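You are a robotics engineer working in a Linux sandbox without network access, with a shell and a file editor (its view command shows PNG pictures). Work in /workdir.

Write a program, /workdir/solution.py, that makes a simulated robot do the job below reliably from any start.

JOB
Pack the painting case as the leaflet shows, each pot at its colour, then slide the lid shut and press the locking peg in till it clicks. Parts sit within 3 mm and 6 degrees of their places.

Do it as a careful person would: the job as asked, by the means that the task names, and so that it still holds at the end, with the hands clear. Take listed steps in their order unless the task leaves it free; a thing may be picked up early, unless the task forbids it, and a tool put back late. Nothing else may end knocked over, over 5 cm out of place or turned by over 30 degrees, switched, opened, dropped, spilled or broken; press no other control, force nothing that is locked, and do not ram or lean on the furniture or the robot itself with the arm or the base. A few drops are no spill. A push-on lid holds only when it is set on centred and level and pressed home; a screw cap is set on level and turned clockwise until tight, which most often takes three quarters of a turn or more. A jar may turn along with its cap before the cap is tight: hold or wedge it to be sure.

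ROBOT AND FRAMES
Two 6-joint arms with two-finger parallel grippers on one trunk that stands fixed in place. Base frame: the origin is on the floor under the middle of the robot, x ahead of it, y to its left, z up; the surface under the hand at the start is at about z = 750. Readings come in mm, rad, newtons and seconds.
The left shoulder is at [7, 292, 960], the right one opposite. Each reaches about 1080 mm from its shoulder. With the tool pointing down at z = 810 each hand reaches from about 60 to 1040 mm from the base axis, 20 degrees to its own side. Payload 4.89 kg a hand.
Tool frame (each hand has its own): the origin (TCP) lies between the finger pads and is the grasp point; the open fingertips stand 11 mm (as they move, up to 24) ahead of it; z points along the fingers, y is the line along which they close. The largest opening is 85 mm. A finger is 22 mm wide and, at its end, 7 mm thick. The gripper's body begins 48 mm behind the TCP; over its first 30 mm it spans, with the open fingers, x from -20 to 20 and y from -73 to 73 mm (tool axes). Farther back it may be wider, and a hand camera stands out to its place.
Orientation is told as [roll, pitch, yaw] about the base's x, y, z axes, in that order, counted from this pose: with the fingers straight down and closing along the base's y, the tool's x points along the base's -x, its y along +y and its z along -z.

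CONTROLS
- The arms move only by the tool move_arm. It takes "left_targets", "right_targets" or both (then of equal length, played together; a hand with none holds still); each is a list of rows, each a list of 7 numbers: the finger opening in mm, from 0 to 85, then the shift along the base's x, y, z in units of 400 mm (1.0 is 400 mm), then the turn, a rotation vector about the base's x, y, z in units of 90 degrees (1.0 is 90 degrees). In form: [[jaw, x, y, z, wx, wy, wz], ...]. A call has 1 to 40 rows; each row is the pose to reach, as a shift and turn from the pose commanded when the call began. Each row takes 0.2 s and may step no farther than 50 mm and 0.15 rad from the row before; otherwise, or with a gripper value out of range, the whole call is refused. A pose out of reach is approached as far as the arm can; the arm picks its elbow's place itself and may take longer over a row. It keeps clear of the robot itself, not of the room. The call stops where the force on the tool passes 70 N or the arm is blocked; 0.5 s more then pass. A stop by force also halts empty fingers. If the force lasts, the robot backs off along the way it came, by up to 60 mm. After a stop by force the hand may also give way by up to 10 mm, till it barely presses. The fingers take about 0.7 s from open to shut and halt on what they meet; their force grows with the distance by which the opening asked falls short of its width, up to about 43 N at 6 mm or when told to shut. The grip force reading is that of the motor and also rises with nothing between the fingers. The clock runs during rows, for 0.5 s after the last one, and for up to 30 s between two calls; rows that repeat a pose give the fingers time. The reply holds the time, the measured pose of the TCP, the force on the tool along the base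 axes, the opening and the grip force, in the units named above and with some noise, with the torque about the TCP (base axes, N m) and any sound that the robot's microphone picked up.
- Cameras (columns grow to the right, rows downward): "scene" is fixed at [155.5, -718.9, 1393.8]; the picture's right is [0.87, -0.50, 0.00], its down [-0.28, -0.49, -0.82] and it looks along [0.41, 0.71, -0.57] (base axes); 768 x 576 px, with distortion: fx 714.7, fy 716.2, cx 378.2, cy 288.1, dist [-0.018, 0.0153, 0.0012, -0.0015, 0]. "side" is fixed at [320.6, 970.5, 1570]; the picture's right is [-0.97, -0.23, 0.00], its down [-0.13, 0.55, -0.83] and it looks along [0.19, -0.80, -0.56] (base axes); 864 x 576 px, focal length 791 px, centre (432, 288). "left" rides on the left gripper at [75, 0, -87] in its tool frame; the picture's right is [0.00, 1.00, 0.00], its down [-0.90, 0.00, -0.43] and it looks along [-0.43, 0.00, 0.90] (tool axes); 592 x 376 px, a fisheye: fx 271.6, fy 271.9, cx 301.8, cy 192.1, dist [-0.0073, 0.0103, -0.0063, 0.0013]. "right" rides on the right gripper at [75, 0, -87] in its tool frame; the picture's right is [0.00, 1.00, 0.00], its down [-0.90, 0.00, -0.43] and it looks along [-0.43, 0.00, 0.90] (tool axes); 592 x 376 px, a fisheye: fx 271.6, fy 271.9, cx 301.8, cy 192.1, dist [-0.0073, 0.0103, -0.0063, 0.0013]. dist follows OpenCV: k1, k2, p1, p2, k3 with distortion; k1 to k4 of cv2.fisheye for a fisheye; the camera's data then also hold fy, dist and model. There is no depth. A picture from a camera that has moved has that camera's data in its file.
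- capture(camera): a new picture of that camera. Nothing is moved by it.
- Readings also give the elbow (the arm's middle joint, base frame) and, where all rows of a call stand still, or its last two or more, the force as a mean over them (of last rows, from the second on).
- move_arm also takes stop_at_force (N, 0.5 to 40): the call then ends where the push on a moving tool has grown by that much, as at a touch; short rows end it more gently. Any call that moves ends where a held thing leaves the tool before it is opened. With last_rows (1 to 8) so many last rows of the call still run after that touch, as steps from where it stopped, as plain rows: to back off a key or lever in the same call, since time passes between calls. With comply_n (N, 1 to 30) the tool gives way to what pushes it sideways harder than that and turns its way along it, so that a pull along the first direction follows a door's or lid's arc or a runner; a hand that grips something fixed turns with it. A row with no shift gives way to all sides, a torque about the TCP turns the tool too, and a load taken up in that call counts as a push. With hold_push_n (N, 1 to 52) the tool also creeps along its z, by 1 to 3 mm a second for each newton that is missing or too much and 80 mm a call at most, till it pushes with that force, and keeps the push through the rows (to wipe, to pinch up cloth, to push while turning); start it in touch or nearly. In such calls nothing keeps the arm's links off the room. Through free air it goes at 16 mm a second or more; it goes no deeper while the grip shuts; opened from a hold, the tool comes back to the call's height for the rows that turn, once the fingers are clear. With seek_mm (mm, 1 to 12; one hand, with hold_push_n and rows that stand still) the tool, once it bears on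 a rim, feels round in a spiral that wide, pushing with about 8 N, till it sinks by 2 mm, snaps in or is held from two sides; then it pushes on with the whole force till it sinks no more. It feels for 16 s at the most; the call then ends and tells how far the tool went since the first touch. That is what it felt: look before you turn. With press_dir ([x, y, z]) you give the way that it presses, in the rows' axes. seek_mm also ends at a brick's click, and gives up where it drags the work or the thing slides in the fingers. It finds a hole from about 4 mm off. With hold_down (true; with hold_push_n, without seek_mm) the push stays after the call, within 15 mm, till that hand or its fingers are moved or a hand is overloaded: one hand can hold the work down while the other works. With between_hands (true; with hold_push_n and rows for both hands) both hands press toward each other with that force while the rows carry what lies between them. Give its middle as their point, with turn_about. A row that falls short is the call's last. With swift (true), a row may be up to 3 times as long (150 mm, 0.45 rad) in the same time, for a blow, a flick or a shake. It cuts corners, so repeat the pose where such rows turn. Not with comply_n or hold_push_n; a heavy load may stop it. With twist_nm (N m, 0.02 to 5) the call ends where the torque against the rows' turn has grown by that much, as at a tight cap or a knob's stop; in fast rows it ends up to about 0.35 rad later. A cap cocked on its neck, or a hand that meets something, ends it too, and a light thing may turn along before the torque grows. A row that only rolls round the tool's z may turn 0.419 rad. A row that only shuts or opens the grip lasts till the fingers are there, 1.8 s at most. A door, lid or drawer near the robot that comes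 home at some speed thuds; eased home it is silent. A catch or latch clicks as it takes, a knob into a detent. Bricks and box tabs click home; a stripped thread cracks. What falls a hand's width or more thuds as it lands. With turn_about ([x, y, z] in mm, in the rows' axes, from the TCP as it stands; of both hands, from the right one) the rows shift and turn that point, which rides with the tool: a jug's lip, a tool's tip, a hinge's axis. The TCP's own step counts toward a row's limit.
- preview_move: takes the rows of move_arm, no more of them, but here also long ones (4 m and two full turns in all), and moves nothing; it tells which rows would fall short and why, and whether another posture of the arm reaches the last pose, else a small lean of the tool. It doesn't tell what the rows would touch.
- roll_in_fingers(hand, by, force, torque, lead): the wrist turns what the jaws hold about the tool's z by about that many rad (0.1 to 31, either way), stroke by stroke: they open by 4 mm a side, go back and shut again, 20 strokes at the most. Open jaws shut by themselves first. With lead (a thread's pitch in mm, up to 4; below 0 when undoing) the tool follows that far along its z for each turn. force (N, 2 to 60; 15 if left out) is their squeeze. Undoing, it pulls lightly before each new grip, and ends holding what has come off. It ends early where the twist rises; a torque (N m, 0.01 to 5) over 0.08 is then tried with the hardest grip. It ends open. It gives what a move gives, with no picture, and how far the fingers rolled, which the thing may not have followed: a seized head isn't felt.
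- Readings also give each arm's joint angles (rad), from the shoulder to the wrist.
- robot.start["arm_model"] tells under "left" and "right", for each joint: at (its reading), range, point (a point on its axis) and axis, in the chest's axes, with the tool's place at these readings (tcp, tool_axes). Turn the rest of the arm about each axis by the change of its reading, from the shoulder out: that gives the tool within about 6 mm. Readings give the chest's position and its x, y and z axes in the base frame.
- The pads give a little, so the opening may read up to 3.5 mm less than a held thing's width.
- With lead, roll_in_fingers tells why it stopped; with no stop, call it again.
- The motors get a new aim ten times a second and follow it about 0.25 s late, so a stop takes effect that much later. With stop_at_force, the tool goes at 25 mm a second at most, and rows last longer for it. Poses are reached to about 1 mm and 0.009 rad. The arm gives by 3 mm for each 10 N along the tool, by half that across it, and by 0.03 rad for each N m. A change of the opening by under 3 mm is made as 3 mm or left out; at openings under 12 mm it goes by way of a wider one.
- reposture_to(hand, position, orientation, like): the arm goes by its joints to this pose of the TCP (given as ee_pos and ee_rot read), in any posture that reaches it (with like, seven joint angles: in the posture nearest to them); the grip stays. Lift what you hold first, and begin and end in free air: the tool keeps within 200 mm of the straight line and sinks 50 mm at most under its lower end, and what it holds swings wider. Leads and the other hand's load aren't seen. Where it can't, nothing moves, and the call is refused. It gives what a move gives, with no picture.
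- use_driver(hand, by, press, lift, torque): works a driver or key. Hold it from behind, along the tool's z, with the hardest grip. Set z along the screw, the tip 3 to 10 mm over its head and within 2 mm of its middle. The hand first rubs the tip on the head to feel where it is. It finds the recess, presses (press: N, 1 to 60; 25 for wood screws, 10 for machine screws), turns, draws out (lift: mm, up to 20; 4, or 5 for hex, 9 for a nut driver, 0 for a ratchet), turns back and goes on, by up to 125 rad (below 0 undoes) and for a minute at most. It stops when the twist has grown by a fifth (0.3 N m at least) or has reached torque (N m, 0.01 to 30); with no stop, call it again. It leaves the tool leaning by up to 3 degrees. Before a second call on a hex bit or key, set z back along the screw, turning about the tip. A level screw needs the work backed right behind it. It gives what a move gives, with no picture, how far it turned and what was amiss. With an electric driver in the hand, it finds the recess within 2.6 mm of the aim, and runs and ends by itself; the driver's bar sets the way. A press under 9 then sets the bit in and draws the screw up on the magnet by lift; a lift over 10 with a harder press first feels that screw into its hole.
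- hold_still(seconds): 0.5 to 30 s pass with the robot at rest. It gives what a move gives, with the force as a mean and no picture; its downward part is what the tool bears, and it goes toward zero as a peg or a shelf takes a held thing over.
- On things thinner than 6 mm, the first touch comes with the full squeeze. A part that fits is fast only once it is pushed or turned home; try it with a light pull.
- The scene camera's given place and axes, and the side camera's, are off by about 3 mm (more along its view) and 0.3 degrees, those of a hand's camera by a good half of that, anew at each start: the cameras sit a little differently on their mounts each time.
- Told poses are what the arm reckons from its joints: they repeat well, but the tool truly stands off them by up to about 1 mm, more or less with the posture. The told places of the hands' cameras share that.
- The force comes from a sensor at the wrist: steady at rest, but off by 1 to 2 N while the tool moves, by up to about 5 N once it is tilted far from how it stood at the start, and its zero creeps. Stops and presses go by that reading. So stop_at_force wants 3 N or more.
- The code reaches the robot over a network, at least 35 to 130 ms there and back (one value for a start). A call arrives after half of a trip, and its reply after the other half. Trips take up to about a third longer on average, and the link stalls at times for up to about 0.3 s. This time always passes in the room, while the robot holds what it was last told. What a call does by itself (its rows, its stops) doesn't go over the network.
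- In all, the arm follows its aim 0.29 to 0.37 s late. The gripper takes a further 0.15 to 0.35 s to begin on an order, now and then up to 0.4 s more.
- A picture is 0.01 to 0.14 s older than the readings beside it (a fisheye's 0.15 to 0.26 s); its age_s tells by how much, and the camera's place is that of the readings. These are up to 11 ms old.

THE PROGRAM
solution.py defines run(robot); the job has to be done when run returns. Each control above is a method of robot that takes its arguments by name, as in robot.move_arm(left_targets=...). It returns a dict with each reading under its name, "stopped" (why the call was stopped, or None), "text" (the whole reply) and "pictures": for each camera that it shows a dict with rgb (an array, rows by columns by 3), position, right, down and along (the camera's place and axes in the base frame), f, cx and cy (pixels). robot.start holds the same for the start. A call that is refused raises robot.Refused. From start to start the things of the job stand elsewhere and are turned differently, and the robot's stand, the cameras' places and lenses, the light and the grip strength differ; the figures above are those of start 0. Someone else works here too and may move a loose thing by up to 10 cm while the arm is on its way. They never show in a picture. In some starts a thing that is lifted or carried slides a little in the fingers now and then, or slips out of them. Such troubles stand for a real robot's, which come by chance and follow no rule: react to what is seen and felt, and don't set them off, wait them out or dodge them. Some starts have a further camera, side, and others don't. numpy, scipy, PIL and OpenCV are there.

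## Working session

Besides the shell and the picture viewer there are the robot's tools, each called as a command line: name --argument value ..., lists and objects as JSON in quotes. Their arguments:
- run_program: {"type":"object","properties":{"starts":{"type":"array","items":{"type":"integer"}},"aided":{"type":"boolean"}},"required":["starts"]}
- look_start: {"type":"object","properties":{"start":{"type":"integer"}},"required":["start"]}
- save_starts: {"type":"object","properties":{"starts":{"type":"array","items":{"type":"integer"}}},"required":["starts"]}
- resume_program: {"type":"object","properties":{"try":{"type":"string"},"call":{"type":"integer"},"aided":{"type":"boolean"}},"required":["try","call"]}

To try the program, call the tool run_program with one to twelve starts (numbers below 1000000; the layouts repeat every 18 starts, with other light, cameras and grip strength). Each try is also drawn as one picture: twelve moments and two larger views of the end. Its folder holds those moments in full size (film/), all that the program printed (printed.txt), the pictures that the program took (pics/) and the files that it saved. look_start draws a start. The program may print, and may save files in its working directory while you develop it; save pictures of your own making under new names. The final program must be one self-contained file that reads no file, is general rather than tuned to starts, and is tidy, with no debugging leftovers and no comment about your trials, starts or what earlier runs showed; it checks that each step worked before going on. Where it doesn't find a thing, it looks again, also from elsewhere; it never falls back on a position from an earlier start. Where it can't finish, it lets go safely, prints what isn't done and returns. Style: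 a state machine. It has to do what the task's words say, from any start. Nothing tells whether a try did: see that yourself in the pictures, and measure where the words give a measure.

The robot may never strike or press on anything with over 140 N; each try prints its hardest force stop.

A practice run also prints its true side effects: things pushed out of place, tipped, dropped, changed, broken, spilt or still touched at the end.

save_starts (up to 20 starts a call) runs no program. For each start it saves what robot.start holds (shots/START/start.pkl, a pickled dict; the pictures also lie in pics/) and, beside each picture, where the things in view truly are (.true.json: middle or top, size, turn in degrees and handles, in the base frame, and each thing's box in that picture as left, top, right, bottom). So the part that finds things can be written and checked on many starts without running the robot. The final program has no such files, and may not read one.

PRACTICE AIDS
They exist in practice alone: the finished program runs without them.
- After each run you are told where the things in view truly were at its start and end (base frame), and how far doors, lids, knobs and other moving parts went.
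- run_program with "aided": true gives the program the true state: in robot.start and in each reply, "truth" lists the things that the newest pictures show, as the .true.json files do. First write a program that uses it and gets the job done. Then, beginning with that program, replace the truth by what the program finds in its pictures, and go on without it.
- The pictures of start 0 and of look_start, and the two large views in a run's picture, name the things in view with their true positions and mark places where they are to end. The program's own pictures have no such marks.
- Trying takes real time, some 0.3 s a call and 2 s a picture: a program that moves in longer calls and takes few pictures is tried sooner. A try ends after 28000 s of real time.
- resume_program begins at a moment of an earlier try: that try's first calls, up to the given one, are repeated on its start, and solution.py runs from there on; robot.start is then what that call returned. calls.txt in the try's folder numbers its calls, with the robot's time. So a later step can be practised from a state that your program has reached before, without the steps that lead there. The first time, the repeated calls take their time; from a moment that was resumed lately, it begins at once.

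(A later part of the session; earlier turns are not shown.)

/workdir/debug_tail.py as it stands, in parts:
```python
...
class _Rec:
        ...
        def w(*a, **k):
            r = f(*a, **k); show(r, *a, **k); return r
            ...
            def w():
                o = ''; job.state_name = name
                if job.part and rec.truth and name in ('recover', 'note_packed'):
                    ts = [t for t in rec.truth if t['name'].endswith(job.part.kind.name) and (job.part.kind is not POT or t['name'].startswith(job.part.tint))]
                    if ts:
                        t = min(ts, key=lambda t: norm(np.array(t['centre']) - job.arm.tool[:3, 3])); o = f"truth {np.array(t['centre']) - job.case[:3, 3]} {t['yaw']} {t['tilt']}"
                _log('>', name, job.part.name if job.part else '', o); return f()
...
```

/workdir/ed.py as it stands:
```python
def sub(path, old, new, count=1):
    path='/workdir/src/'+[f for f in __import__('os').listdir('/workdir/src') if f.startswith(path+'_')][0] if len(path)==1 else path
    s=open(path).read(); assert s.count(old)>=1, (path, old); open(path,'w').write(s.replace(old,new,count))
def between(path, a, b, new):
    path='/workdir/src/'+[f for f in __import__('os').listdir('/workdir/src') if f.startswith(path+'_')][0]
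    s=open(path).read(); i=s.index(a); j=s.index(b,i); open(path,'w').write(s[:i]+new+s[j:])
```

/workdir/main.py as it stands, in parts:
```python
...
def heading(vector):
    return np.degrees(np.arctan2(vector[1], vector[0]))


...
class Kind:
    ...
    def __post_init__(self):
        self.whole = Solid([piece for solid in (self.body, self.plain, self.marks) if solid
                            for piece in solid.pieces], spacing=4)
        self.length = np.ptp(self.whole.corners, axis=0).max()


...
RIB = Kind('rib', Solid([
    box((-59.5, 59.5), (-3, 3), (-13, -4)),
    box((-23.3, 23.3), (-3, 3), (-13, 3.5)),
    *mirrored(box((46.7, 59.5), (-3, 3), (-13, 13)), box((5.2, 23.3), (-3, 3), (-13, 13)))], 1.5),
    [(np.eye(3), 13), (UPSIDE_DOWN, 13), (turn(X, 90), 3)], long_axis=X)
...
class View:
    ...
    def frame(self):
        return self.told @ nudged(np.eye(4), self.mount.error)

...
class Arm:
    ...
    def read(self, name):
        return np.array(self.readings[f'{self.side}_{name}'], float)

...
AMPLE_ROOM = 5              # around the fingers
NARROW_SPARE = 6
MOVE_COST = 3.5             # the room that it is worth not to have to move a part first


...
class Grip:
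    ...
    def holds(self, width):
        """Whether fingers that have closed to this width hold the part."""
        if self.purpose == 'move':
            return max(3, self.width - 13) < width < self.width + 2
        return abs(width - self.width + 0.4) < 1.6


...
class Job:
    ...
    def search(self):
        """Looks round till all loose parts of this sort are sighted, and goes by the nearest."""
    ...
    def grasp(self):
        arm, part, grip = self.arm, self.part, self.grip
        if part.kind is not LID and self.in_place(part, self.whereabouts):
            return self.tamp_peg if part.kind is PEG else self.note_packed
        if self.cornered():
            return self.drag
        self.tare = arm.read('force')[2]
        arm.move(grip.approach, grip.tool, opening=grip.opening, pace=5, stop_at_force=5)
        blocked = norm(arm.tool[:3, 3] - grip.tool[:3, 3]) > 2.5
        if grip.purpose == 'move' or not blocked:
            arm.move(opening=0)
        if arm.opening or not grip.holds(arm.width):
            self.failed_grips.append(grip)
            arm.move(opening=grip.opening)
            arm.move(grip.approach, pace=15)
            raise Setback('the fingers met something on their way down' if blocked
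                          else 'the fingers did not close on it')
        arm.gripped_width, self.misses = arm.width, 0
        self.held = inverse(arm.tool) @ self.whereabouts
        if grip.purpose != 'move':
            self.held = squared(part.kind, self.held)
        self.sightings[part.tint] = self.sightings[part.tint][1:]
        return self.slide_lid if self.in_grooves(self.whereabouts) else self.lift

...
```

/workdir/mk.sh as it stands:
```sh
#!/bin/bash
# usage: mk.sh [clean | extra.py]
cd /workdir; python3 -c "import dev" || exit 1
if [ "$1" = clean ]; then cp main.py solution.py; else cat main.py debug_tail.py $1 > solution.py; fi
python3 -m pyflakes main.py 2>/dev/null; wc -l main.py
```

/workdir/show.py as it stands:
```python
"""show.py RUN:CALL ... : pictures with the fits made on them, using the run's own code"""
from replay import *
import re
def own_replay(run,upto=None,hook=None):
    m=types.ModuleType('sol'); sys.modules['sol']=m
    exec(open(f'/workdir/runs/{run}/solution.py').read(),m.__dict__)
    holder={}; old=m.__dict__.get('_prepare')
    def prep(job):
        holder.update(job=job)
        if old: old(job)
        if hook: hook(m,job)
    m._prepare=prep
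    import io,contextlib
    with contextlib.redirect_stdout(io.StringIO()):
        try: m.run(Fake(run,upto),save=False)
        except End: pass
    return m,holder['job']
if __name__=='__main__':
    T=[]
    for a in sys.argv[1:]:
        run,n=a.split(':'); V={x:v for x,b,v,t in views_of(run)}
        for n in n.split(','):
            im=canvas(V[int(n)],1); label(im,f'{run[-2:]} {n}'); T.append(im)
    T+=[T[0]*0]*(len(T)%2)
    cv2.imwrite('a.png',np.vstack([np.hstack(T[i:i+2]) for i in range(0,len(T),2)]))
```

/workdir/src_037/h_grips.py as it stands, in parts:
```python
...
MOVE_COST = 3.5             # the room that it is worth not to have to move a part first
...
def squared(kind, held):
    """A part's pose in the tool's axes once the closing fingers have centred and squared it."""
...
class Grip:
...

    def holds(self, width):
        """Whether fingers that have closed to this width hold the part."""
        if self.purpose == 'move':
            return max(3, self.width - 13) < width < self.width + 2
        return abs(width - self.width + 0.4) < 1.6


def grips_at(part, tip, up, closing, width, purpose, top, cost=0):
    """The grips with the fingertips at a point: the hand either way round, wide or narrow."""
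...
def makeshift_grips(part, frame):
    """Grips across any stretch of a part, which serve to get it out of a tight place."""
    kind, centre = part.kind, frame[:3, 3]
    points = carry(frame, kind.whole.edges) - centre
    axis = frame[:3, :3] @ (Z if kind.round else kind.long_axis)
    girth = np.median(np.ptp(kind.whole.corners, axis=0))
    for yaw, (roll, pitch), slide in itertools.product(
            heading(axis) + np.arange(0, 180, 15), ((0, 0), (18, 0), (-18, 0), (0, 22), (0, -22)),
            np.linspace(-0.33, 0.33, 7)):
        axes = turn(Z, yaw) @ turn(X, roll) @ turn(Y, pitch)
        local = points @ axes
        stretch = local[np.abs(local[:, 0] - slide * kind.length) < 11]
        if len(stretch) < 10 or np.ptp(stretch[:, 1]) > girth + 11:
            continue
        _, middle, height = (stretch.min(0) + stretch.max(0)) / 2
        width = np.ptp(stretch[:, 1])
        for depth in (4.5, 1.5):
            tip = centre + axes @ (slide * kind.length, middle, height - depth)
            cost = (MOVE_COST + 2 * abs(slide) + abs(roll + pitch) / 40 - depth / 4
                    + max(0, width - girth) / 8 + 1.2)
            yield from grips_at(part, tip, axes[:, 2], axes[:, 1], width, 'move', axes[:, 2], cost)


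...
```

run_program --starts '[73108]'

```text
start 73108: the program ran to its end; ended at 445 s after 245 calls; force stops 0; side effects: case peg on the floor; picture: runs/042_start73108/film.png
truly, at the start (base frame, mm): notched rib middle [580.0, 125.0, 772.0], turned -90.0 degrees; notched rib middle [580.0, 175.0, 772.0], turned -90.0 degrees; blank candle middle [397.0, 179.0, 778.0], turned 0.0 degrees; blank candle middle [449.0, 179.0, 778.0], turned 0.0 degrees; kit brush middle [636.0, -314.0, 777.0], turned -180.0 degrees; red paint pot middle [492.0, -302.0, 774.0], turned -77.0 degrees; green paint pot middle [558.0, -274.0, 774.0], turned 88.0 degrees; blue paint pot middle [555.0, -369.0, 774.0], turned 92.0 degrees; yellow paint pot middle [500.0, -255.0, 774.0], turned -90.0 degrees; sliding lid middle [420.0, -83.0, 777.0], turned -90.0 degrees; locking peg middle [352.0, -265.0, 775.0], turned -161.0 degrees; painting case middle [565.0, -69.0, 783.0], turned -90.0 degrees; case kit board middle [520.0, -65.0, 764.0], turned -90.0 degrees; case leaflet middle [813.0, -95.0, 883.0], turned -86.0 degrees; lantern hood middle [820.0, 150.0, 1435.0], turned -90.0 degrees
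truly, at the end (base frame, mm): notched rib middle [564.0, -132.0, 777.0], turned -90.0 degrees; notched rib middle [564.0, -66.0, 777.0], turned -90.0 degrees; kit brush middle [564.0, -101.0, 785.0], turned -180.0 degrees; red paint pot middle [587.0, 31.0, 779.0], turned -78.0 degrees; green paint pot middle [587.0, -2.0, 779.0], turned 88.0 degrees; blue paint pot middle [539.0, 31.0, 779.0], turned 100.0 degrees; yellow paint pot middle [539.0, -3.0, 779.0], turned -90.0 degrees; sliding lid middle [563.0, -68.0, 808.0], turned -90.0 degrees; locking peg middle [525.0, -278.0, 8.0], turned -95.0 degrees; painting case middle [564.0, -64.0, 783.0], turned -90.0 degrees; case kit board middle [520.0, -61.0, 764.0], turned -90.0 degrees; tea towel middle [771.0, 550.0, 753.0], its own corners [[885.0, 717.0, 751.0], [881.0, 715.0, 753.0], [882.0, 709.0, 754.0], [882.0, 704.0, 756.0]], 26% lying open
30 rib: it slipped out of the fingers
76 blue pot: it is not where it was last seen
218 peg: it slipped out of the fingers
242 Stopping: the peg was not found
245 Not in place: peg
calls 245 cpu 29
```

```bash
cd /workdir && awk '/^> search peg/{f=1} f' runs/042_start73108/log.txt | cut -c1-175 | head -36; echo ....; awk '/^> grasp rib/{f=1} f' runs/042_start73108/log.txt | cut -c1-175 | head -34
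```

```text
> search peg 
> locate peg 
  #211 397.8 r20 p[-137.3  -181.85  121.54] r[ -0.4    1.2  -66.58] F[0.7, 0.2, -0.6] T[-0.03, 0.13, 0.02] w84.8   
  #212 399.9 r7 p[-157.8  -199.55  124.64] r[ -0.92   0.23 -90.13] F[0.9, -0.3, -0.4] T[0.05, 0.12, 0.01] w84.8   
  #213 capture right 
    best brass 1 4 0.76 [-213.92 -198.73   11.77] z[-0.01 -0.02  1.  ] x[1.   0.02 0.01]
  #214 402.2 r6 p[-213.3  -200.15   90.64] r[  0.17   1.2  -90.13] F[1.1, -0.7, 0.3] T[0.11, 0.17, 0.04] w28.9   
  #215 capture right 
    best brass 2 6 0.76 [-212.27 -196.41   17.3 ] z[ 0.   -0.02  1.  ] x[1.   0.06 0.  ]
> grasp peg 
  #216 405.8 r11 p[-211.6  -197.05   45.44] r[ -0.29   0.92 -90.07] F[0.5, 0.4, 0.5] T[-0.05, 0.05, 0.06] w28.9 {'stop_at_force': 5}  
  #217 407.3 r1 p[-211.7  -197.05   45.54] r[ -0.29   0.97 -90.07] F[0.3, 0.5, 0.7] T[-0.07, 0.03, 0.05] w15.1   
> lift peg 
> align peg 
  #218 409.2 r6 p[-211.8  -197.05  116.94] r[ -0.23   0.97 -90.07] F[0.6, -0.3, -0.5] T[0.05, 0.11, 0.01] w0.0  stopped in row 6 (right hand): the held thing 
!! peg: it slipped out of the fingers
> recover peg 
  #219 410.6 r1 p[-211.9  -197.05  117.14] r[ -0.23   0.97 -90.07] F[0.7, -0.2, -0.5] T[0.04, 0.12, 0.02] w20.0   ['heard: thud']
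  #220 414.5 r16 p[-169.9  -196.95  214.94] r[0.29 0.   0.  ] F[0.6, -0.5, -0.1] T[0.07, 0.11, 0.02] w85.3   
  #221 capture right 
> search peg 
  #222 416.4 r5 p[-169.8  -239.75  214.94] r[0.29 0.   0.  ] F[0.4, 0.3, -0.4] T[-0.02, 0.09, 0.01] w85.3   
  #223 capture right 
  #224 418.7 r7 p[ -74.8  -239.85  214.64] r[0.29 0.   0.  ] F[0.0, -0.2, 0.0] T[0.01, 0.01, 0.03] w85.3   
  #225 capture right 
  #226 421.6 r10 p[-170.3    -0.75  214.54] r[ 0.   -0.11  0.  ] F[0.6, -0.7, 0.3] T[0.1, 0.08, 0.04] w85.3   
  #227 capture right 
  #228 423.9 r7 p[-74.8   -0.15 215.24] r[ 0.   -0.11  0.  ] F[-0.6, -0.9, -0.6] T[0.14, -0.07, 0.04] w85.3   
  #229 capture right 
  #230 427.4 r13 p[ -74.1  -400.15  215.04] r[ 0.   -0.11  0.  ] F[-0.3, 0.2, -0.3] T[-0.01, -0.02, 0.03] w85.3   
  #231 capture right 
  #232 429.9 r8 p[  30.5  -259.85  215.34] r[ 0.   -0.11  0.  ] F[0.4, -0.4, 0.1] T[0.06, 0.06, 0.04] w85.3   
  #233 capture right 
  #234 431.8 r5 p[ -60.1  -369.45  219.94] r[ 0.   -0.17  0.  ] F[0.8, 0.3, -0.4] T[-0.03, 0.14, 0.02] w85.3   
  #235 434.4 l9 p[-170.    220.75  214.54] r[ 0.23 -0.11  0.17] F[0.4, 0.0, -0.5] T[0.02, 0.02, -0.02] w85.3   
  #236 capture left 
....
> grasp rib 
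  #27 58.2 l11 p[ 16.1  194.59  31.35] r[ 0.    0.4  -0.23] F[-0.3, 0.0, 0.3] T[-0.01, -0.07, 0.0] w21.6 {'stop_at_force': 5}  
  #28 59.5 l1 p[ 16.1  194.59  31.25] r[ 0.    0.4  -0.23] F[-0.2, 0.0, 0.6] T[-0.03, -0.07, 0.0] w5.9   
> lift rib 
> align rib 
  #29 61.5 l6 p[ 16.1  194.59  93.85] r[ 0.    0.4  -0.23] F[-0.7, -0.4, 0.1] T[0.07, -0.14, -0.01] w5.9   
  #30 64.8 l14 p[ 22.8  -43.21  93.85] r[ 0.   -0.23 -0.17] F[-0.5, 0.1, -0.6] T[-0.03, -0.11, 0.0] w0.0  stopped in row 14 (left hand): the held thing 
!! rib: it slipped out of the fingers
> recover rib 
  #31 66.1 l1 p[ 22.8  -43.21  93.85] r[ 0.   -0.23 -0.17] F[0.0, 0.2, -0.2] T[-0.05, -0.04, 0.0] w20.0   
  #32 68.3 l7 p[ 22.8  -43.11 214.35] r[0.11 0.   0.17] F[-0.8, 0.4, 0.0] T[-0.05, -0.15, 0.0] w85.3   
  #33 capture left 
    best blue 1 4 0.9 [ -11.07 -302.55   12.47] z[-0.01  0.05  1.  ] x[1.   0.01 0.  ]
    best red 1 4 0.87 [ -74.25 -233.68   14.17] z[0.01 0.05 1.  ] x[ 0.99  0.11 -0.01]
    best yellow 1 3 0.91 [ -65.95 -185.72   16.05] z[0.01 0.04 1.  ] x[ 1.   -0.03 -0.01]
    best green 1 4 0.84 [  -7.96 -206.09   13.46] z[0.   0.04 1.  ] x[ 1.    0.07 -0.  ]
    best white 1 2 0.08 [69.74 65.72 14.97] z[0.04 1.   0.  ] x[-0.  0. -1.]
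    best purple 1 2 0.75 [  72.66 -251.19   11.15] z[ 0.01  1.   -0.01] x[ 0.   -0.01 -1.  ]
    best brown 1 3 0.87 [ 16.33 245.46  11.38] z[ 0.   -0.02  1.  ] x[ 1.   -0.01 -0.  ]
    best brown 1 4 0.89 [ 19.28 -42.07  36.76] z[-0.34 -0.01  0.94] x[0.94 0.01 0.34]
> search rib 
> locate rib 
  #34 72.4 l7 p[ -3.5   13.29 138.45] r[  0.23 -20.11   0.8 ] F[-0.2, 0.9, -0.2] T[-0.14, -0.07, -0.04] w85.3   
  #35 capture left 
    best brown 1 7 0.83 [ 18.26 -42.24  41.71] z[-0.42  0.01  0.91] x[0.91 0.   0.42]
  #36 75.4 l6 p[ -8.4  -39.81 112.85] r[ -0.8  -24.69   0.29] F[0.1, 1.5, -1.3] T[-0.23, -0.08, -0.08] w21.9   
  #37 capture left 
    best brown 2 11 0.83 [ 17.82 -42.    42.46] z[-0.42  0.    0.91] x[0.91 0.   0.42]
> grasp rib 
  #38 81.3 l12 p[ 10.3  -40.61  59.25] r[ -0.52 -25.21   0.69] F[-0.5, 1.5, -0.5] T[-0.22, -0.14, -0.1] w21.9 {'stop_at_force': 5}  
  #39 82.9 l1 p[ 10.4  -40.61  59.25] r[ -0.52 -25.21   0.69] F[-0.7, 1.3, -0.4] T[-0.2, -0.16, -0.09] w5.9   
> lift rib 
  #40 84.7 l5 p[ 10.2  -40.41  70.55] r[ -0.52 -25.21   0.69] F[0.4, 1.3, -0.4] T[-0.2, 0.0, -0.09] w5.9   
  #41 86.4 l5 p[ 10.4  -40.31  81.25] r[ -0.52 -25.21   0.69] F[0.5, 1.0, -1.2] T[-0.16, -0.05, -0.07] w5.9   
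```

```bash
cd /workdir && ls runs/041_start73108/pics | grep png | tr '\n' ' '; sed -n 26,62p runs/041_start73108/calls.txt | tr '\n' ';'
```

```text
000_left.png 000_right.png 000_scene.png 000_side.png 004_right.png 006_right.png 009_right.png 011_right.png 014_right.png 018_left.png 020_left.png 023_left.png 025_left.png 028_left.png 030_left.png 033_left.png 041_left.png 044_left.png 046_left.png 051_left.png 054_left.png 063_left.png 066_left.png 068_left.png 072_left.png 081_left.png 083_left.png 086_left.png 090_left.png 098_left.png 101_left.png 103_left.png 111_left.png 114_left.png 116_left.png 124_left.png 126_left.png 129_left.png 137_left.png 139_left.png 141_left.png 149_left.png 152_left.png 154_left.png 162_left.png 26 53.7 s capture;27 58.5 s move_arm;28 59.9 s move_arm;29 61.9 s move_arm;30 63.2 s move_arm;31 65.4 s move_arm;32 65.5 s capture;33 71.8 s move_arm;34 71.9 s capture;35 74.9 s move_arm;36 75.0 s capture;37 77.7 s move_arm;38 83.0 s move_arm;39 83.1 s capture;40 88.7 s move_arm;41 88.8 s capture;42 94.5 s move_arm;43 96.2 s move_arm;44 98.4 s move_arm;45 99.8 s move_arm;46 100.7 s move_arm;47 104.7 s move_arm;48 104.8 s capture;49 111.1 s move_arm;50 111.2 s capture;51 114.3 s move_arm;52 114.4 s capture;53 117.9 s move_arm;54 123.1 s move_arm;55 123.2 s capture;56 128.8 s move_arm;57 130.3 s move_arm;58 132.8 s move_arm;59 134.2 s move_arm;60 135.2 s move_arm;61 137.3 s move_arm;62 137.4 s capture;
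```

```bash
cd /workdir && timeout 300 python3 mkresume.py "042_start73108:recover:rib:0" && cat > live.py <<'EOF'

def _inject(job):
    job.readings.update(job.robot.start)
    for a in (job.left, job.right): a.aim = a.tool
    choose = job.choose; part = job.part
    job.choose = lambda: None if part.packed else choose()
EOF
./mk.sh "resume.py live.py"
```

```text
042_start73108 call 30
1857 main.py
```

resume_program --try "041_start73108" --call 29

```text
start 73108: the program ran to its end; ended at 203 s after 62 calls; force stops 0; side effects: none; picture: runs/043_start73108/film.png
truly, at the start (base frame, mm): notched rib middle [580.0, 125.0, 772.0], turned -90.0 degrees; notched rib middle [580.0, 175.0, 772.0], turned -90.0 degrees; blank candle middle [397.0, 179.0, 778.0], turned 0.0 degrees; blank candle middle [449.0, 179.0, 778.0], turned 0.0 degrees; kit brush middle [636.0, -314.0, 777.0], turned -180.0 degrees; red paint pot middle [492.0, -302.0, 774.0], turned -77.0 degrees; green paint pot middle [558.0, -274.0, 774.0], turned 88.0 degrees; blue paint pot middle [555.0, -369.0, 774.0], turned 92.0 degrees; yellow paint pot middle [500.0, -255.0, 774.0], turned -90.0 degrees; sliding lid middle [420.0, -83.0, 777.0], turned -90.0 degrees; locking peg middle [352.0, -265.0, 775.0], turned -161.0 degrees; painting case middle [565.0, -69.0, 783.0], turned -90.0 degrees; case kit board middle [520.0, -65.0, 764.0], turned -90.0 degrees; case leaflet middle [813.0, -95.0, 883.0], turned -86.0 degrees; lantern hood middle [820.0, 150.0, 1435.0], turned -90.0 degrees
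truly, at the end (base frame, mm): notched rib middle [566.0, -137.0, 777.0], turned 90.0 degrees; notched rib middle [580.0, 175.0, 772.0], turned -90.0 degrees; blank candle middle [397.0, 179.0, 778.0], turned 0.0 degrees; blank candle middle [449.0, 179.0, 778.0], turned 0.0 degrees; kit brush middle [636.0, -314.0, 777.0], turned -180.0 degrees; red paint pot middle [492.0, -302.0, 774.0], turned -77.0 degrees; green paint pot middle [558.0, -274.0, 774.0], turned 88.0 degrees; blue paint pot middle [555.0, -369.0, 774.0], turned 92.0 degrees; yellow paint pot middle [500.0, -255.0, 774.0], turned -90.0 degrees; sliding lid middle [420.0, -83.0, 777.0], turned -90.0 degrees; locking peg middle [352.0, -265.0, 775.0], turned -161.0 degrees; painting case middle [566.0, -69.0, 783.0], turned -90.0 degrees; case kit board middle [520.0, -65.0, 764.0], turned -90.0 degrees; case leaflet middle [813.0, -95.0, 883.0], turned -86.0 degrees
14 rib: the fingers did not close on it
calls 62 cpu 16
```

```bash
cd /workdir && grep -v -E 'best (blue|red|yellow|green|white|purple|pink|brass)' runs/043_start73108/log.txt | cut -c1-165 | head -64
python3 - <<'EOF'
import cv2,numpy as np
T=[]
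for n in (41,51,63,72,81,103):
    im=cv2.imread(f'/workdir/runs/041_start73108/pics/{n:03d}_left.png')[:, 86:516].copy(); cv2.putText(im,str(n),(4,18),0,.6,(255,255,255),2); T.append(im)
cv2.imwrite('/workdir/a.png',np.vstack([np.hstack(T[:3]),np.hstack(T[3:])]))
EOF
```

```text
> recover rib 
  #1 63.2 l1 p[ 15.7  194.59  93.85] r[ 0.29  0.63 -0.23] F[-0.2, -0.2, 0.1] T[0.01, -0.05, -0.01] w20.0   
  #2 65.4 l7 p[ 15.9  194.29 214.45] r[0.   0.   0.29] F[-0.6, 0.0, -0.7] T[0.0, -0.11, -0.01] w85.3   
  #3 capture left 
    best brown 1 4 0.64 [ 15.51 177.41   4.43] z[ 0.   -1.    0.03] x[1.   0.01 0.06]
    best brown 1 4 0.84 [ 17.02 244.95   5.17] z[-0.03 -0.    1.  ] x[-1.    0.01 -0.03]
> search rib 
> locate rib 
  #4 72.0 l19 p[-42.2  146.09 110.95] r[ -4.01 -28.19  92.42] F[1.5, -0.3, -0.2] T[0.06, 0.13, 0.09] w85.3   
  #5 capture left 
    best brown 1 7 0.8 [ 16.41 178.31   9.47] z[-0.   -0.99 -0.12] x[ 1. -0. -0.]
  #6 75.0 l6 p[ 16.6  138.69  76.75] r[  0.   -37.13  89.78] F[2.1, -0.6, -0.5] T[0.12, 0.18, 0.2] w62.4   
  #7 capture left 
    best brown 2 7 0.82 [ 15.75 176.93  10.49] z[-0.   -0.95 -0.31] x[ 1. -0. -0.]
  #8 77.7 l1 p[ 16.5  138.59  81.15] r[  0.   -37.13  89.78] F[1.7, -0.4, -1.3] T[0.17, 0.13, 0.15] w62.4   
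  #9 82.5 l20 p[ 15.4  177.89  77.75] r[-0.17  0.    0.11] F[-0.8, -0.5, 0.1] T[0.06, -0.15, -0.02] w42.4   
  #10 capture left 
    best brown 3 5 0.78 [ 16.21 178.06   8.3 ] z[-0.   -0.9  -0.44] x[ 1.   -0.   -0.01]
> grasp rib 
  #11 87.2 l10 p[ 16.1  178.49  30.05] r[-0.17  0.    0.11] F[-0.5, 0.5, -0.5] T[-0.09, -0.11, 0.01] w42.4 {'stop_at_force': 5}  
  #12 89.5 l1 p[ 16.5  178.09  37.15] r[-0.69 -0.11  0.  ] F[-3.9, -0.8, 15.9] T[-0.2, -0.03, -0.03] w10.8   
  #13 91.9 l1 p[ 16.7  176.19  40.25] r[-1.2  -0.4  -0.11] F[-0.9, 0.0, 0.1] T[0.0, -0.16, 0.01] w42.1   
  #14 93.3 l3 p[ 16.2  178.79  74.75] r[-0.11  0.11 -0.11] F[-0.3, -0.1, -0.5] T[0.0, -0.07, -0.01] w42.1   
!! rib: the fingers did not close on it
> recover rib 
  #15 94.2 l1 p[ 16.3  178.89  79.15] r[-0.11  0.11 -0.11] F[-0.6, 0.0, -0.2] T[-0.01, -0.11, 0.0] w42.1   
  #16 96.6 l8 p[ 16.2  178.69 214.05] r[-0.23 -0.11  0.4 ] F[-0.8, -0.7, -0.9] T[0.09, -0.15, -0.01] w85.3   
  #17 capture left 
    best brown 1 4 0.83 [ 15.84 243.5   12.61] z[ 0.02 -0.01  1.  ] x[-1.   -0.    0.02]
    best brown 1 4 0.97 [ 18.6  173.53   6.41] z[0.01 0.01 1.  ] x[-1.    0.    0.01]
> search rib 
> locate rib 
  #18 100.4 l7 p[ 19.1  119.69 114.95] r[-0.4   0.4  -0.11] F[-0.5, 0.4, -0.4] T[-0.07, -0.11, -0.01] w85.3   
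  #19 capture left 
    best brown 1 6 0.91 [ 16.91 174.13  12.11] z[ 0.    0.01 -1.  ] x[-1.    0.01 -0.  ]
  #20 103.4 l6 p[ 16.7  174.09  82.75] r[ 0.29 -0.4  -0.11] F[-0.6, 0.1, -0.8] T[-0.03, -0.14, 0.01] w21.9   
  #21 capture left 
    best brown 2 10 0.9 [ 17.04 174.29  11.65] z[ 0.    0.01 -1.  ] x[-1.    0.01 -0.  ]
> grasp rib 
  #22 108.7 l10 p[ 17.   174.29  37.65] r[ 0.69 -0.17 -0.23] F[-0.5, 0.1, 0.3] T[0.0, -0.1, 0.01] w21.9 {'stop_at_force': 5}  
  #23 110.3 l1 p[ 16.9  174.39  37.65] r[ 0.69 -0.17 -0.23] F[-0.4, -0.1, 0.2] T[0.02, -0.08, 0.01] w5.9   
> lift rib 
> set_down rib 
  #24 112.2 l6 p[ 16.3  174.59 100.75] r[ 0.69 -0.17 -0.23] F[-0.2, -0.2, -0.7] T[0.01, -0.06, -0.02] w5.9   
  #25 114.8 l9 p[-80.1  229.99 101.15] r[0.29 0.   0.29] F[-0.1, -0.6, -0.3] T[0.09, -0.04, 0.0] w5.9   
  #26 capture left 
    fit brown 0.84 [ 0.    0.43 -0.01] [ 0.   -0.01  0.08]
    fit brown 0.87 [0.21 0.44 0.6 ] [ 0.01 -1.03  0.09]
  #27 119.4 l18 p[-47.7  333.49  96.45] r[31.11 -0.17 99.81] F[-0.3, -1.2, 0.0] T[0.17, -0.1, -0.08] w5.9   
  #28 125.5 l27 p[-47.6  333.09  33.55] r[31.11 -0.17 99.81] F[-0.6, -1.6, 1.8] T[0.24, -0.09, -0.08] w5.9 {'stop_at_force': 4} stopped in row 27 (left hand): the fo
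  #29 127.1 l1 p[-47.7  333.09  33.55] r[31.11 -0.17 99.81] F[-0.3, -1.2, 0.3] T[0.15, -0.12, -0.06] w14.0   
  #30 128.4 l3 p[-30.3  335.89  64.15] r[31.   -0.17 99.81] F[-0.6, -1.6, 0.2] T[0.19, -0.12, -0.09] w14.0   
> search rib 
> locate rib 
  #31 129.4 l1 p[-30.5  335.99  84.15] r[31.   -0.17 99.81] F[-0.5, -1.4, 0.1] T[0.19, -0.12, -0.09] w14.0   
  #32 134.4 l20 p[ 14.9  343.39  90.85] r[-28.99  12.09 -59.87] F[-0.2, -1.8, -0.4] T[0.23, -0.03, -0.12] w85.3   
  #33 136.6 l7 p[ 21.5  344.59  92.65] r[-31.51   0.23 -80.1 ] F[-0.7, -1.6, 1.1] T[0.21, -0.22, -0.1] w85.3   
  #34 capture left 
    best brown 1 5 0.83 [-49.95 331.46   4.4 ] z[-0.99 -0.16 -0.02] x[ 0.16 -0.99 -0.01]
  #35 142.5 l23 p[-84.1  325.89  77.65] r[  0.92 -30.6    9.  ] F[0.4, 1.6, -0.6] T[-0.2, -0.03, -0.11] w62.4   
  #36 capture left 
    best brown 2 6 0.83 [-50.58 331.13   3.4 ] z[-0.99 -0.17  0.01] x[ 0.17 -0.99  0.  ]
> grasp rib 
  #37 147.2 l13 p[-61.4  330.39  25.15] r[ -0.11 -28.93   9.91] F[0.3, 1.4, -0.3] T[-0.18, -0.01, -0.11] w62.4 {'stop_at_force': 5}  
```

View /workdir/a.png

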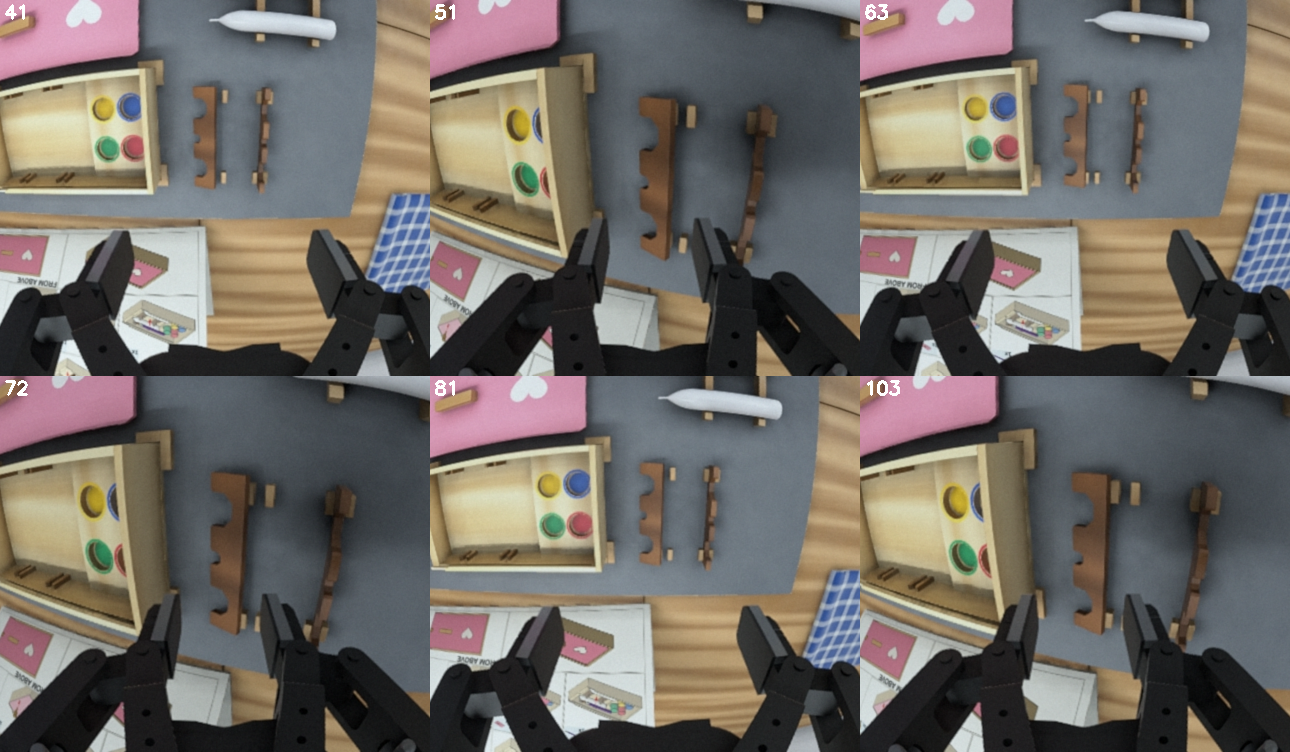

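```bash
cd /workdir && cat > e.py <<'EOF'
from ed import *
sub('b', '''        self.length = np.ptp(self.whole.corners, axis=0).max()
''', '''        self.thickness, self.girth, self.length = np.sort(np.ptp(self.whole.corners, axis=0))
''')
sub('h', '''    def holds(self, width):
        """Whether fingers that have closed to this width hold the part."""
        if self.purpose == 'move':
            return max(3, self.width - 13) < width < self.width + 2
''', '''    def holds(self, kind, width):
        """Whether fingers that have closed to this width hold the part."""
        if self.purpose == 'move':
            return max(3, min(self.width - 13, kind.thickness - 3)) < width < self.width + 2
''')
sub('h', '''    girth = np.median(np.ptp(kind.whole.corners, axis=0))
''', '')
between('h', '''        if len(stretch) < 10 or np.ptp(stretch[:, 1]) > girth + 11:''', '''            yield from grips_at(part, tip, axes[:, 2], axes[:, 1], width, 'move\'''',
'''        if len(stretch) < 10 or np.ptp(stretch[:, 1]) > kind.girth + 11:
            continue
        sides, width = (stretch[:, 1].min(), stretch[:, 1].max()), np.ptp(stretch[:, 1])
        contact = min(stretch[np.abs(stretch[:, 1] - side) < 1.2, 2].mean() for side in sides)
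        for depth in (4.5, 1.5):
            tip = centre + axes @ (slide * kind.length, np.mean(sides), contact - depth)
            cost = (MOVE_COST + 2 * abs(slide) + abs(roll + pitch) / 40 - depth / 4
                    + max(0, width - kind.girth) / 8 + 1.2)
''')
sub('i', 'not grip.holds(arm.width)', 'not grip.holds(part.kind, arm.width)')
sub('i', '''        if grip.purpose != 'move':
            self.held = squared(part.kind, self.held)
''', '''        if grip.purpose == 'move':      # the part may still turn to its thinnest in the fingers
            arm.gripped_width = min(arm.width, part.kind.thickness)
        else:
            self.held = squared(part.kind, self.held)
''')
EOF
python3 e.py && sed -n '/^def makeshift_grips/,/^@functools/p' src/h_grips.py && ./mk.sh "resume.py live.py"
```

```text
def makeshift_grips(part, frame):
    """Grips across any stretch of a part, which serve to get it out of a tight place."""
    kind, centre = part.kind, frame[:3, 3]
    points = carry(frame, kind.whole.edges) - centre
    axis = frame[:3, :3] @ (Z if kind.round else kind.long_axis)
    for yaw, (roll, pitch), slide in itertools.product(
            heading(axis) + np.arange(0, 180, 15), ((0, 0), (18, 0), (-18, 0), (0, 22), (0, -22)),
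            np.linspace(-0.33, 0.33, 7)):
        axes = turn(Z, yaw) @ turn(X, roll) @ turn(Y, pitch)
        local = points @ axes
        stretch = local[np.abs(local[:, 0] - slide * kind.length) < 11]
        if len(stretch) < 10 or np.ptp(stretch[:, 1]) > kind.girth + 11:
            continue
        sides, width = (stretch[:, 1].min(), stretch[:, 1].max()), np.ptp(stretch[:, 1])
        contact = min(stretch[np.abs(stretch[:, 1] - side) < 1.2, 2].mean() for side in sides)
        for depth in (4.5, 1.5):
            tip = centre + axes @ (slide * kind.length, np.mean(sides), contact - depth)
            cost = (MOVE_COST + 2 * abs(slide) + abs(roll + pitch) / 40 - depth / 4
                    + max(0, width - kind.girth) / 8 + 1.2)
            yield from grips_at(part, tip, axes[:, 2], axes[:, 1], width, 'move', axes[:, 2], cost)


@functools.lru_cache(maxsize=64)
1858 main.py
```

resume_program --try "041_start73108" --call 29

```text
start 73108: the program ran to its end; ended at 261 s after 83 calls; force stops 1, the hardest at 70 N; side effects: none; picture: runs/044_start73108/film.png
truly, at the start (base frame, mm): notched rib middle [580.0, 125.0, 772.0], turned -90.0 degrees; notched rib middle [580.0, 175.0, 772.0], turned -90.0 degrees; blank candle middle [397.0, 179.0, 778.0], turned 0.0 degrees; blank candle middle [449.0, 179.0, 778.0], turned 0.0 degrees; kit brush middle [636.0, -314.0, 777.0], turned -180.0 degrees; red paint pot middle [492.0, -302.0, 774.0], turned -77.0 degrees; green paint pot middle [558.0, -274.0, 774.0], turned 88.0 degrees; blue paint pot middle [555.0, -369.0, 774.0], turned 92.0 degrees; yellow paint pot middle [500.0, -255.0, 774.0], turned -90.0 degrees; sliding lid middle [420.0, -83.0, 777.0], turned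 -90.0 degrees; locking peg middle [352.0, -265.0, 775.0], turned -161.0 degrees; painting case middle [565.0, -69.0, 783.0], turned -90.0 degrees; case kit board middle [520.0, -65.0, 764.0], turned -90.0 degrees; case leaflet middle [813.0, -95.0, 883.0], turned -86.0 degrees; lantern hood middle [820.0, 150.0, 1435.0], turned -90.0 degrees
truly, at the end (base frame, mm): notched rib middle [566.0, -137.0, 777.0], turned -90.0 degrees; notched rib middle [580.0, 175.0, 772.0], turned -90.0 degrees; blank candle middle [397.0, 179.0, 778.0], turned 0.0 degrees; blank candle middle [449.0, 179.0, 778.0], turned 0.0 degrees; kit brush middle [636.0, -314.0, 777.0], turned -180.0 degrees; red paint pot middle [492.0, -302.0, 774.0], turned -77.0 degrees; green paint pot middle [558.0, -274.0, 774.0], turned 88.0 degrees; blue paint pot middle [555.0, -369.0, 774.0], turned 92.0 degrees; yellow paint pot middle [500.0, -255.0, 774.0], turned -90.0 degrees; sliding lid middle [420.0, -83.0, 777.0], turned -90.0 degrees; locking peg middle [352.0, -265.0, 775.0], turned -161.0 degrees; painting case middle [566.0, -69.0, 783.0], turned -90.0 degrees; case kit board middle [520.0, -65.0, 764.0], turned -90.0 degrees; case leaflet middle [813.0, -95.0, 883.0], turned -86.0 degrees
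15 rib: the hand could not get there
calls 83 cpu 22
```

```bash
cd /workdir && grep -v -E 'best (blue|red|yellow|green|white|purple|pink|brass)' runs/044_start73108/log.txt | cut -c1-150 | sed -n 10,42p
```

```text
  #4 71.6 l19 p[-42.7  146.09 110.85] r[ -3.9  -28.07  92.59] F[1.3, 0.0, -0.4] T[0.04, 0.11, 0.07] w85.3   
  #5 capture left 
    best brown 1 7 0.77 [ 16.41 178.57   9.26] z[-0.01 -0.99 -0.11] x[ 1.   -0.01  0.  ]
  #6 74.6 l6 p[ 16.   139.19  76.95] r[ -0.23 -36.5   89.67] F[2.4, -0.7, -0.8] T[0.17, 0.21, 0.21] w62.4   
  #7 capture left 
    best brown 2 8 0.83 [ 15.76 176.82  10.82] z[-0.   -0.96 -0.27] x[ 1. -0. -0.]
  #8 77.5 l1 p[ 15.9  139.09  81.45] r[ -0.23 -36.5   89.67] F[2.5, -0.6, -0.9] T[0.18, 0.23, 0.2] w62.4   
  #9 82.3 l20 p[ 16.   177.59  77.95] r[-0.11 -0.11  0.  ] F[-1.1, 0.1, 0.0] T[-0.04, -0.22, -0.01] w42.4   
  #10 capture left 
    best brown 3 6 0.76 [ 16.09 178.04   8.4 ] z[-0.01 -0.9  -0.43] x[ 1. -0. -0.]
  #11 86.7 l7 p[ 16.1  196.19  85.85] r[-17.88  -0.06   0.11] F[-1.5, -0.1, -0.1] T[0.0, -0.25, 0.06] w39.2   
  #12 capture left 
    best brown 4 8 0.74 [ 16.01 178.08   8.28] z[-0.01 -0.9  -0.44] x[ 1.   -0.01 -0.  ]
> grasp rib 
  #13 93.3 l12 p[ 16.4  182.59  28.55] r[-17.82  -0.06   0.11] F[-1.2, 0.3, 0.0] T[-0.09, -0.2, 0.06] w39.2 {'stop_at_force': 5}  
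  #14 94.9 l1 p[ 16.5  180.89  34.45] r[-18.79  -0.23   0.  ] F[-4.2, -4.1, 13.2] T[-0.51, -0.17, 0.07] w9.7   
> lift rib 
> set_down rib 
  #15 95.8 l9 p[ 17.2  182.49  38.45] r[-18.68  -0.23   0.11] F[-2.2, 3.4, 6.6] T[0.08, -0.08, -0.01] w5.9  stopped in row 2 (left hand): the force on
!! rib: the hand could not get there
> recover rib 
> put_back rib 
  #16 98.3 l8 p[ 16.4  180.89 122.25] r[-18.79  -0.29   0.11] F[-1.8, -0.6, -0.6] T[0.03, -0.28, 0.09] w5.9   ['stops so far: 1, the hardest at 70 N']
  #17 99.5 l2 p[ 16.   179.79 124.25] r[-18.79  -0.29   0.11] F[-1.6, -0.1, 0.1] T[0.01, -0.25, 0.08] w5.9   ['stops so far: 1, the hardest at 70 N']
  #18 107.7 l39 p[ 16.2  180.19  38.45] r[-18.79  -0.29   0.11] F[-1.9, 0.1, 0.6] T[-0.06, -0.29, 0.11] w5.9 {'stop_at_force': 4} stopped in row 38 (l
  #19 109.0 l1 p[ 16.2  180.19  38.45] r[-18.79  -0.34  -0.4 ] F[-1.7, 0.1, 0.0] T[-0.05, -0.26, 0.1] w14.0   ['stops so far: 1, the hardest at 70 N']
  #20 110.4 l3 p[ 15.7  192.39  71.25] r[-18.79  -0.34  -0.4 ] F[-1.6, 0.2, -0.3] T[-0.06, -0.26, 0.08] w14.0   ['stops so far: 1, the hardest at 70 N
> choose rib 
> review rib 
  #21 111.4 l1 p[ 15.6  192.39  82.85] r[-18.79  -0.34  -0.4 ] F[-1.2, 0.4, -0.3] T[-0.08, -0.18, 0.05] w14.0   ['stops so far: 1, the hardest at 70 N
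  #22 115.8 l18 p[  0.7   31.29 139.45] r[-0.29  0.17 89.9 ] F[-0.4, 0.5, -0.4] T[-0.07, -0.06, -0.03] w85.3   ['stops so far: 1, the hardest at 70 N'
  #23 capture left 
    case 1.0 [-0.08 -0.4   0.16 -0.31]
```

```bash
cd /workdir && cat > t35.py <<'EOF'
import glob,re
for f in sorted(glob.glob('runs/0[2-4]*/log.txt')):
    L=open(f).read().split('\n')
    for i,l in enumerate(L):
        if l.startswith('> grasp') and i+4<len(L):
            m=re.search(r'#(\d+).*F\[(.*?)\].* w([\d.]+)',L[i+2])
            if not m: continue
            F=[float(x) for x in m.group(2).split(',')]
            if F[2]>4:
                nxt=[x.split()[1] if x.startswith('> ') else '!!'+x.split(':')[1][:16] for x in L[i+3:i+22] if x.startswith(('> ','!! ')) and (x.startswith('> ') or ':' in x)][:3]
                print(f.split('/')[1],l[8:],m.group(1),F,m.group(3),*nxt)
EOF
python3 t35.py | cut -c1-140 | tail -32; grep -l 'the hardest' runs/*/log.txt
```

```text
024_start56 rib  57 [-2.7, -0.2, 16.6] 14.0 set_down !! it slipped out  recover
031_start76 candle  145 [3.0, 0.4, 5.0] 21.6 lift align insert
043_start73108 rib  12 [-3.9, -0.8, 15.9] 10.8 !! the fingers did recover search
044_start73108 rib  14 [-4.2, -4.1, 13.2] 9.7 lift set_down !! the hand could 
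044_start73108 rib  29 [-2.9, -7.6, 16.5] 6.5 lift set_down search
runs/044_start73108/log.txt
```

```bash
cd /workdir && cat > e.py <<'EOF'
from ed import *
between('h', '''    def holds(self, kind, width):''', '''        return abs(width - self.width + 0.4) < 1.6''',
'''    def holds(self, kind, width, thrust):
        """Whether fingers that have closed to this width hold the part, and not wedged aslant."""
        if self.purpose == 'move':
            return abs(width - kind.thickness) < 1.6 or (
                max(3, self.width - 13) < width < self.width + 2 and thrust < WEDGED)
''')
sub('h', '''NARROW_SPARE = 6
''', '''NARROW_SPARE = 6
WEDGED = 10                 # a part that turns in the closing fingers pushes the hand up this hard
''')
sub('h', '''        local = points @ axes
        stretch''', '''        if kind is RIB and 28 < heading(np.abs(axes[:, 1] @ frame[:3, 1:3])) < 62:
            continue        # fingers that close on its corners would only turn it
        local = points @ axes
        stretch''')
sub('i', '''        if arm.opening or not grip.holds(part.kind, arm.width):''',
'''        if arm.opening or not grip.holds(part.kind, arm.width, arm.read('force')[2] - self.tare):''')
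EOF
python3 e.py && ./mk.sh "resume.py live.py"; awk 'length>100' main.py
```

```text
1862 main.py
```

resume_program --try "041_start73108" --call 29

```text
start 73108: the program ran to its end; ended at 131 s after 32 calls; force stops 0; side effects: none; picture: runs/045_start73108/film.png
truly, at the start (base frame, mm): notched rib middle [580.0, 125.0, 772.0], turned -90.0 degrees; notched rib middle [580.0, 175.0, 772.0], turned -90.0 degrees; blank candle middle [397.0, 179.0, 778.0], turned 0.0 degrees; blank candle middle [449.0, 179.0, 778.0], turned 0.0 degrees; kit brush middle [636.0, -314.0, 777.0], turned -180.0 degrees; red paint pot middle [492.0, -302.0, 774.0], turned -77.0 degrees; green paint pot middle [558.0, -274.0, 774.0], turned 88.0 degrees; blue paint pot middle [555.0, -369.0, 774.0], turned 92.0 degrees; yellow paint pot middle [500.0, -255.0, 774.0], turned -90.0 degrees; sliding lid middle [420.0, -83.0, 777.0], turned -90.0 degrees; locking peg middle [352.0, -265.0, 775.0], turned -161.0 degrees; painting case middle [565.0, -69.0, 783.0], turned -90.0 degrees; case kit board middle [520.0, -65.0, 764.0], turned -90.0 degrees; case leaflet middle [813.0, -95.0, 883.0], turned -86.0 degrees; lantern hood middle [820.0, 150.0, 1435.0], turned -90.0 degrees
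truly, at the end (base frame, mm): notched rib middle [623.0, 91.0, 762.0], turned 112.0 degrees; notched rib middle [562.0, -140.0, 777.0], turned -89.0 degrees; blank candle middle [388.0, 176.0, 778.0], turned 1.0 degrees; blank candle middle [441.0, 176.0, 778.0], turned 1.0 degrees; kit brush middle [634.0, -315.0, 777.0], turned -179.0 degrees; red paint pot middle [490.0, -305.0, 774.0], turned -76.0 degrees; green paint pot middle [556.0, -276.0, 774.0], turned 89.0 degrees; blue paint pot middle [554.0, -371.0, 774.0], turned 93.0 degrees; yellow paint pot middle [497.0, -258.0, 774.0], turned -89.0 degrees; sliding lid middle [416.0, -87.0, 777.0], turned -90.0 degrees; locking peg middle [349.0, -270.0, 775.0], turned -160.0 degrees; painting case middle [560.0, -72.0, 783.0], turned -89.0 degrees; case kit board middle [514.0, -68.0, 764.0], turned -89.0 degrees; case leaflet middle [813.0, -95.0, 883.0], turned -86.0 degrees
13 rib: it slipped out of the fingers
calls 32 cpu 13
```

```bash
cd /workdir && grep -v -E 'best (blue|red|yellow|green|white|purple|pink|brass)|capture' runs/045_start73108/log.txt | cut -c1-140 | sed -n 12,40p
```

```text
    best brown 2 7 0.82 [ 16.38 177.28   8.75] z[ 0.01 -0.9  -0.44] x[ 1.    0.02 -0.02]
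  #8 78.1 l1 p[ 16.2  138.09  81.35] r[ -0.4  -37.41  90.07] F[2.2, -1.1, -1.1] T[0.24, 0.2, 0.19] w62.4   
  #9 84.4 l28 p[-37.   191.79  78.35] r[ -0.23   0.11 -58.67] F[-0.5, -0.5, -0.4] T[0.06, -0.1, 0.0] w42.4   
    best brown 3 6 0.74 [ 16.42 178.12   8.13] z[-0.   -0.9  -0.44] x[ 1.    0.   -0.01]
> grasp rib 
  #11 89.4 l11 p[-36.9  193.79  27.55] r[ -0.23   0.17 -59.82] F[-1.1, 0.1, 0.4] T[0.01, -0.21, -0.01] w42.4 {'stop_at_force': 5}  
  #12 90.9 l1 p[-34.8  195.09  28.45] r[  0.17   0.11 -59.99] F[5.1, 4.4, 0.6] T[0.05, -0.23, -0.13] w21.3   
> lift rib 
> set_down rib 
  #13 92.4 l13 p[-36.3  194.29  77.95] r[ -0.11   0.   -59.82] F[-0.2, -0.1, -0.4] T[0.03, -0.08, 0.0] w0.0  stopped in row 5 (left hand): t
!! rib: it slipped out of the fingers
> recover rib 
  #14 93.8 l1 p[-36.1  194.09  78.15] r[  0.     0.   -59.93] F[-0.5, -0.1, -0.4] T[0.01, -0.1, 0.0] w20.0   
  #15 96.9 l12 p[-36.5  194.19 214.15] r[ 0.17 -0.11  0.11] F[-1.0, 0.0, -0.7] T[0.01, -0.18, 0.0] w84.8   
    best brown 1 3 0.81 [ 61.39 158.    -1.25] z[ 0.41 -0.91  0.  ] x[0.91 0.41 0.03]
    best brown 1 4 0.87 [ 11.7  241.76   8.75] z[-0.02 -0.02  1.  ] x[1.   0.01 0.02]
    best brown 1 4 0.19 [-71.22  40.73  13.94] z[-0.14  0.    0.99] x[ 0.01 -1.    0.  ]
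    best brown 1 4 0.28 [-222.75  -65.57    3.07] z[ 0.02 -0.    1.  ] x[ 0. -1. -0.]
> search rib 
> locate rib 
  #17 102.7 l7 p[ 10.8  186.29 114.25] r[ 1.2  -0.8   0.52] F[-0.6, -0.4, -0.4] T[0.07, -0.11, 0.02] w84.8   
    best brown 1 6 0.81 [ 11.45 242.03  10.81] z[-0.01 -0.01  1.  ] x[1.   0.   0.01]
  #19 105.4 l6 p[ 10.5  242.39  80.15] r[ 0.46 -0.4   0.4 ] F[-0.5, -1.1, -0.2] T[0.15, -0.12, 0.0] w21.9   
    best brown 2 10 0.77 [ 10.94 241.44  12.69] z[ 0.01 -0.02  1.  ] x[ 1.    0.01 -0.01]
> grasp rib 
  #21 110.1 l10 p[ 10.9  242.19  31.45] r[1.09 0.29 0.8 ] F[-0.7, 0.3, 0.0] T[-0.04, -0.14, -0.01] w21.9 {'stop_at_force': 5}  
  #22 111.8 l1 p[ 10.9  242.19  31.45] r[1.09 0.29 0.8 ] F[-0.7, 0.6, 0.0] T[-0.09, -0.16, 0.0] w5.9   
> lift rib 
> align rib 
```

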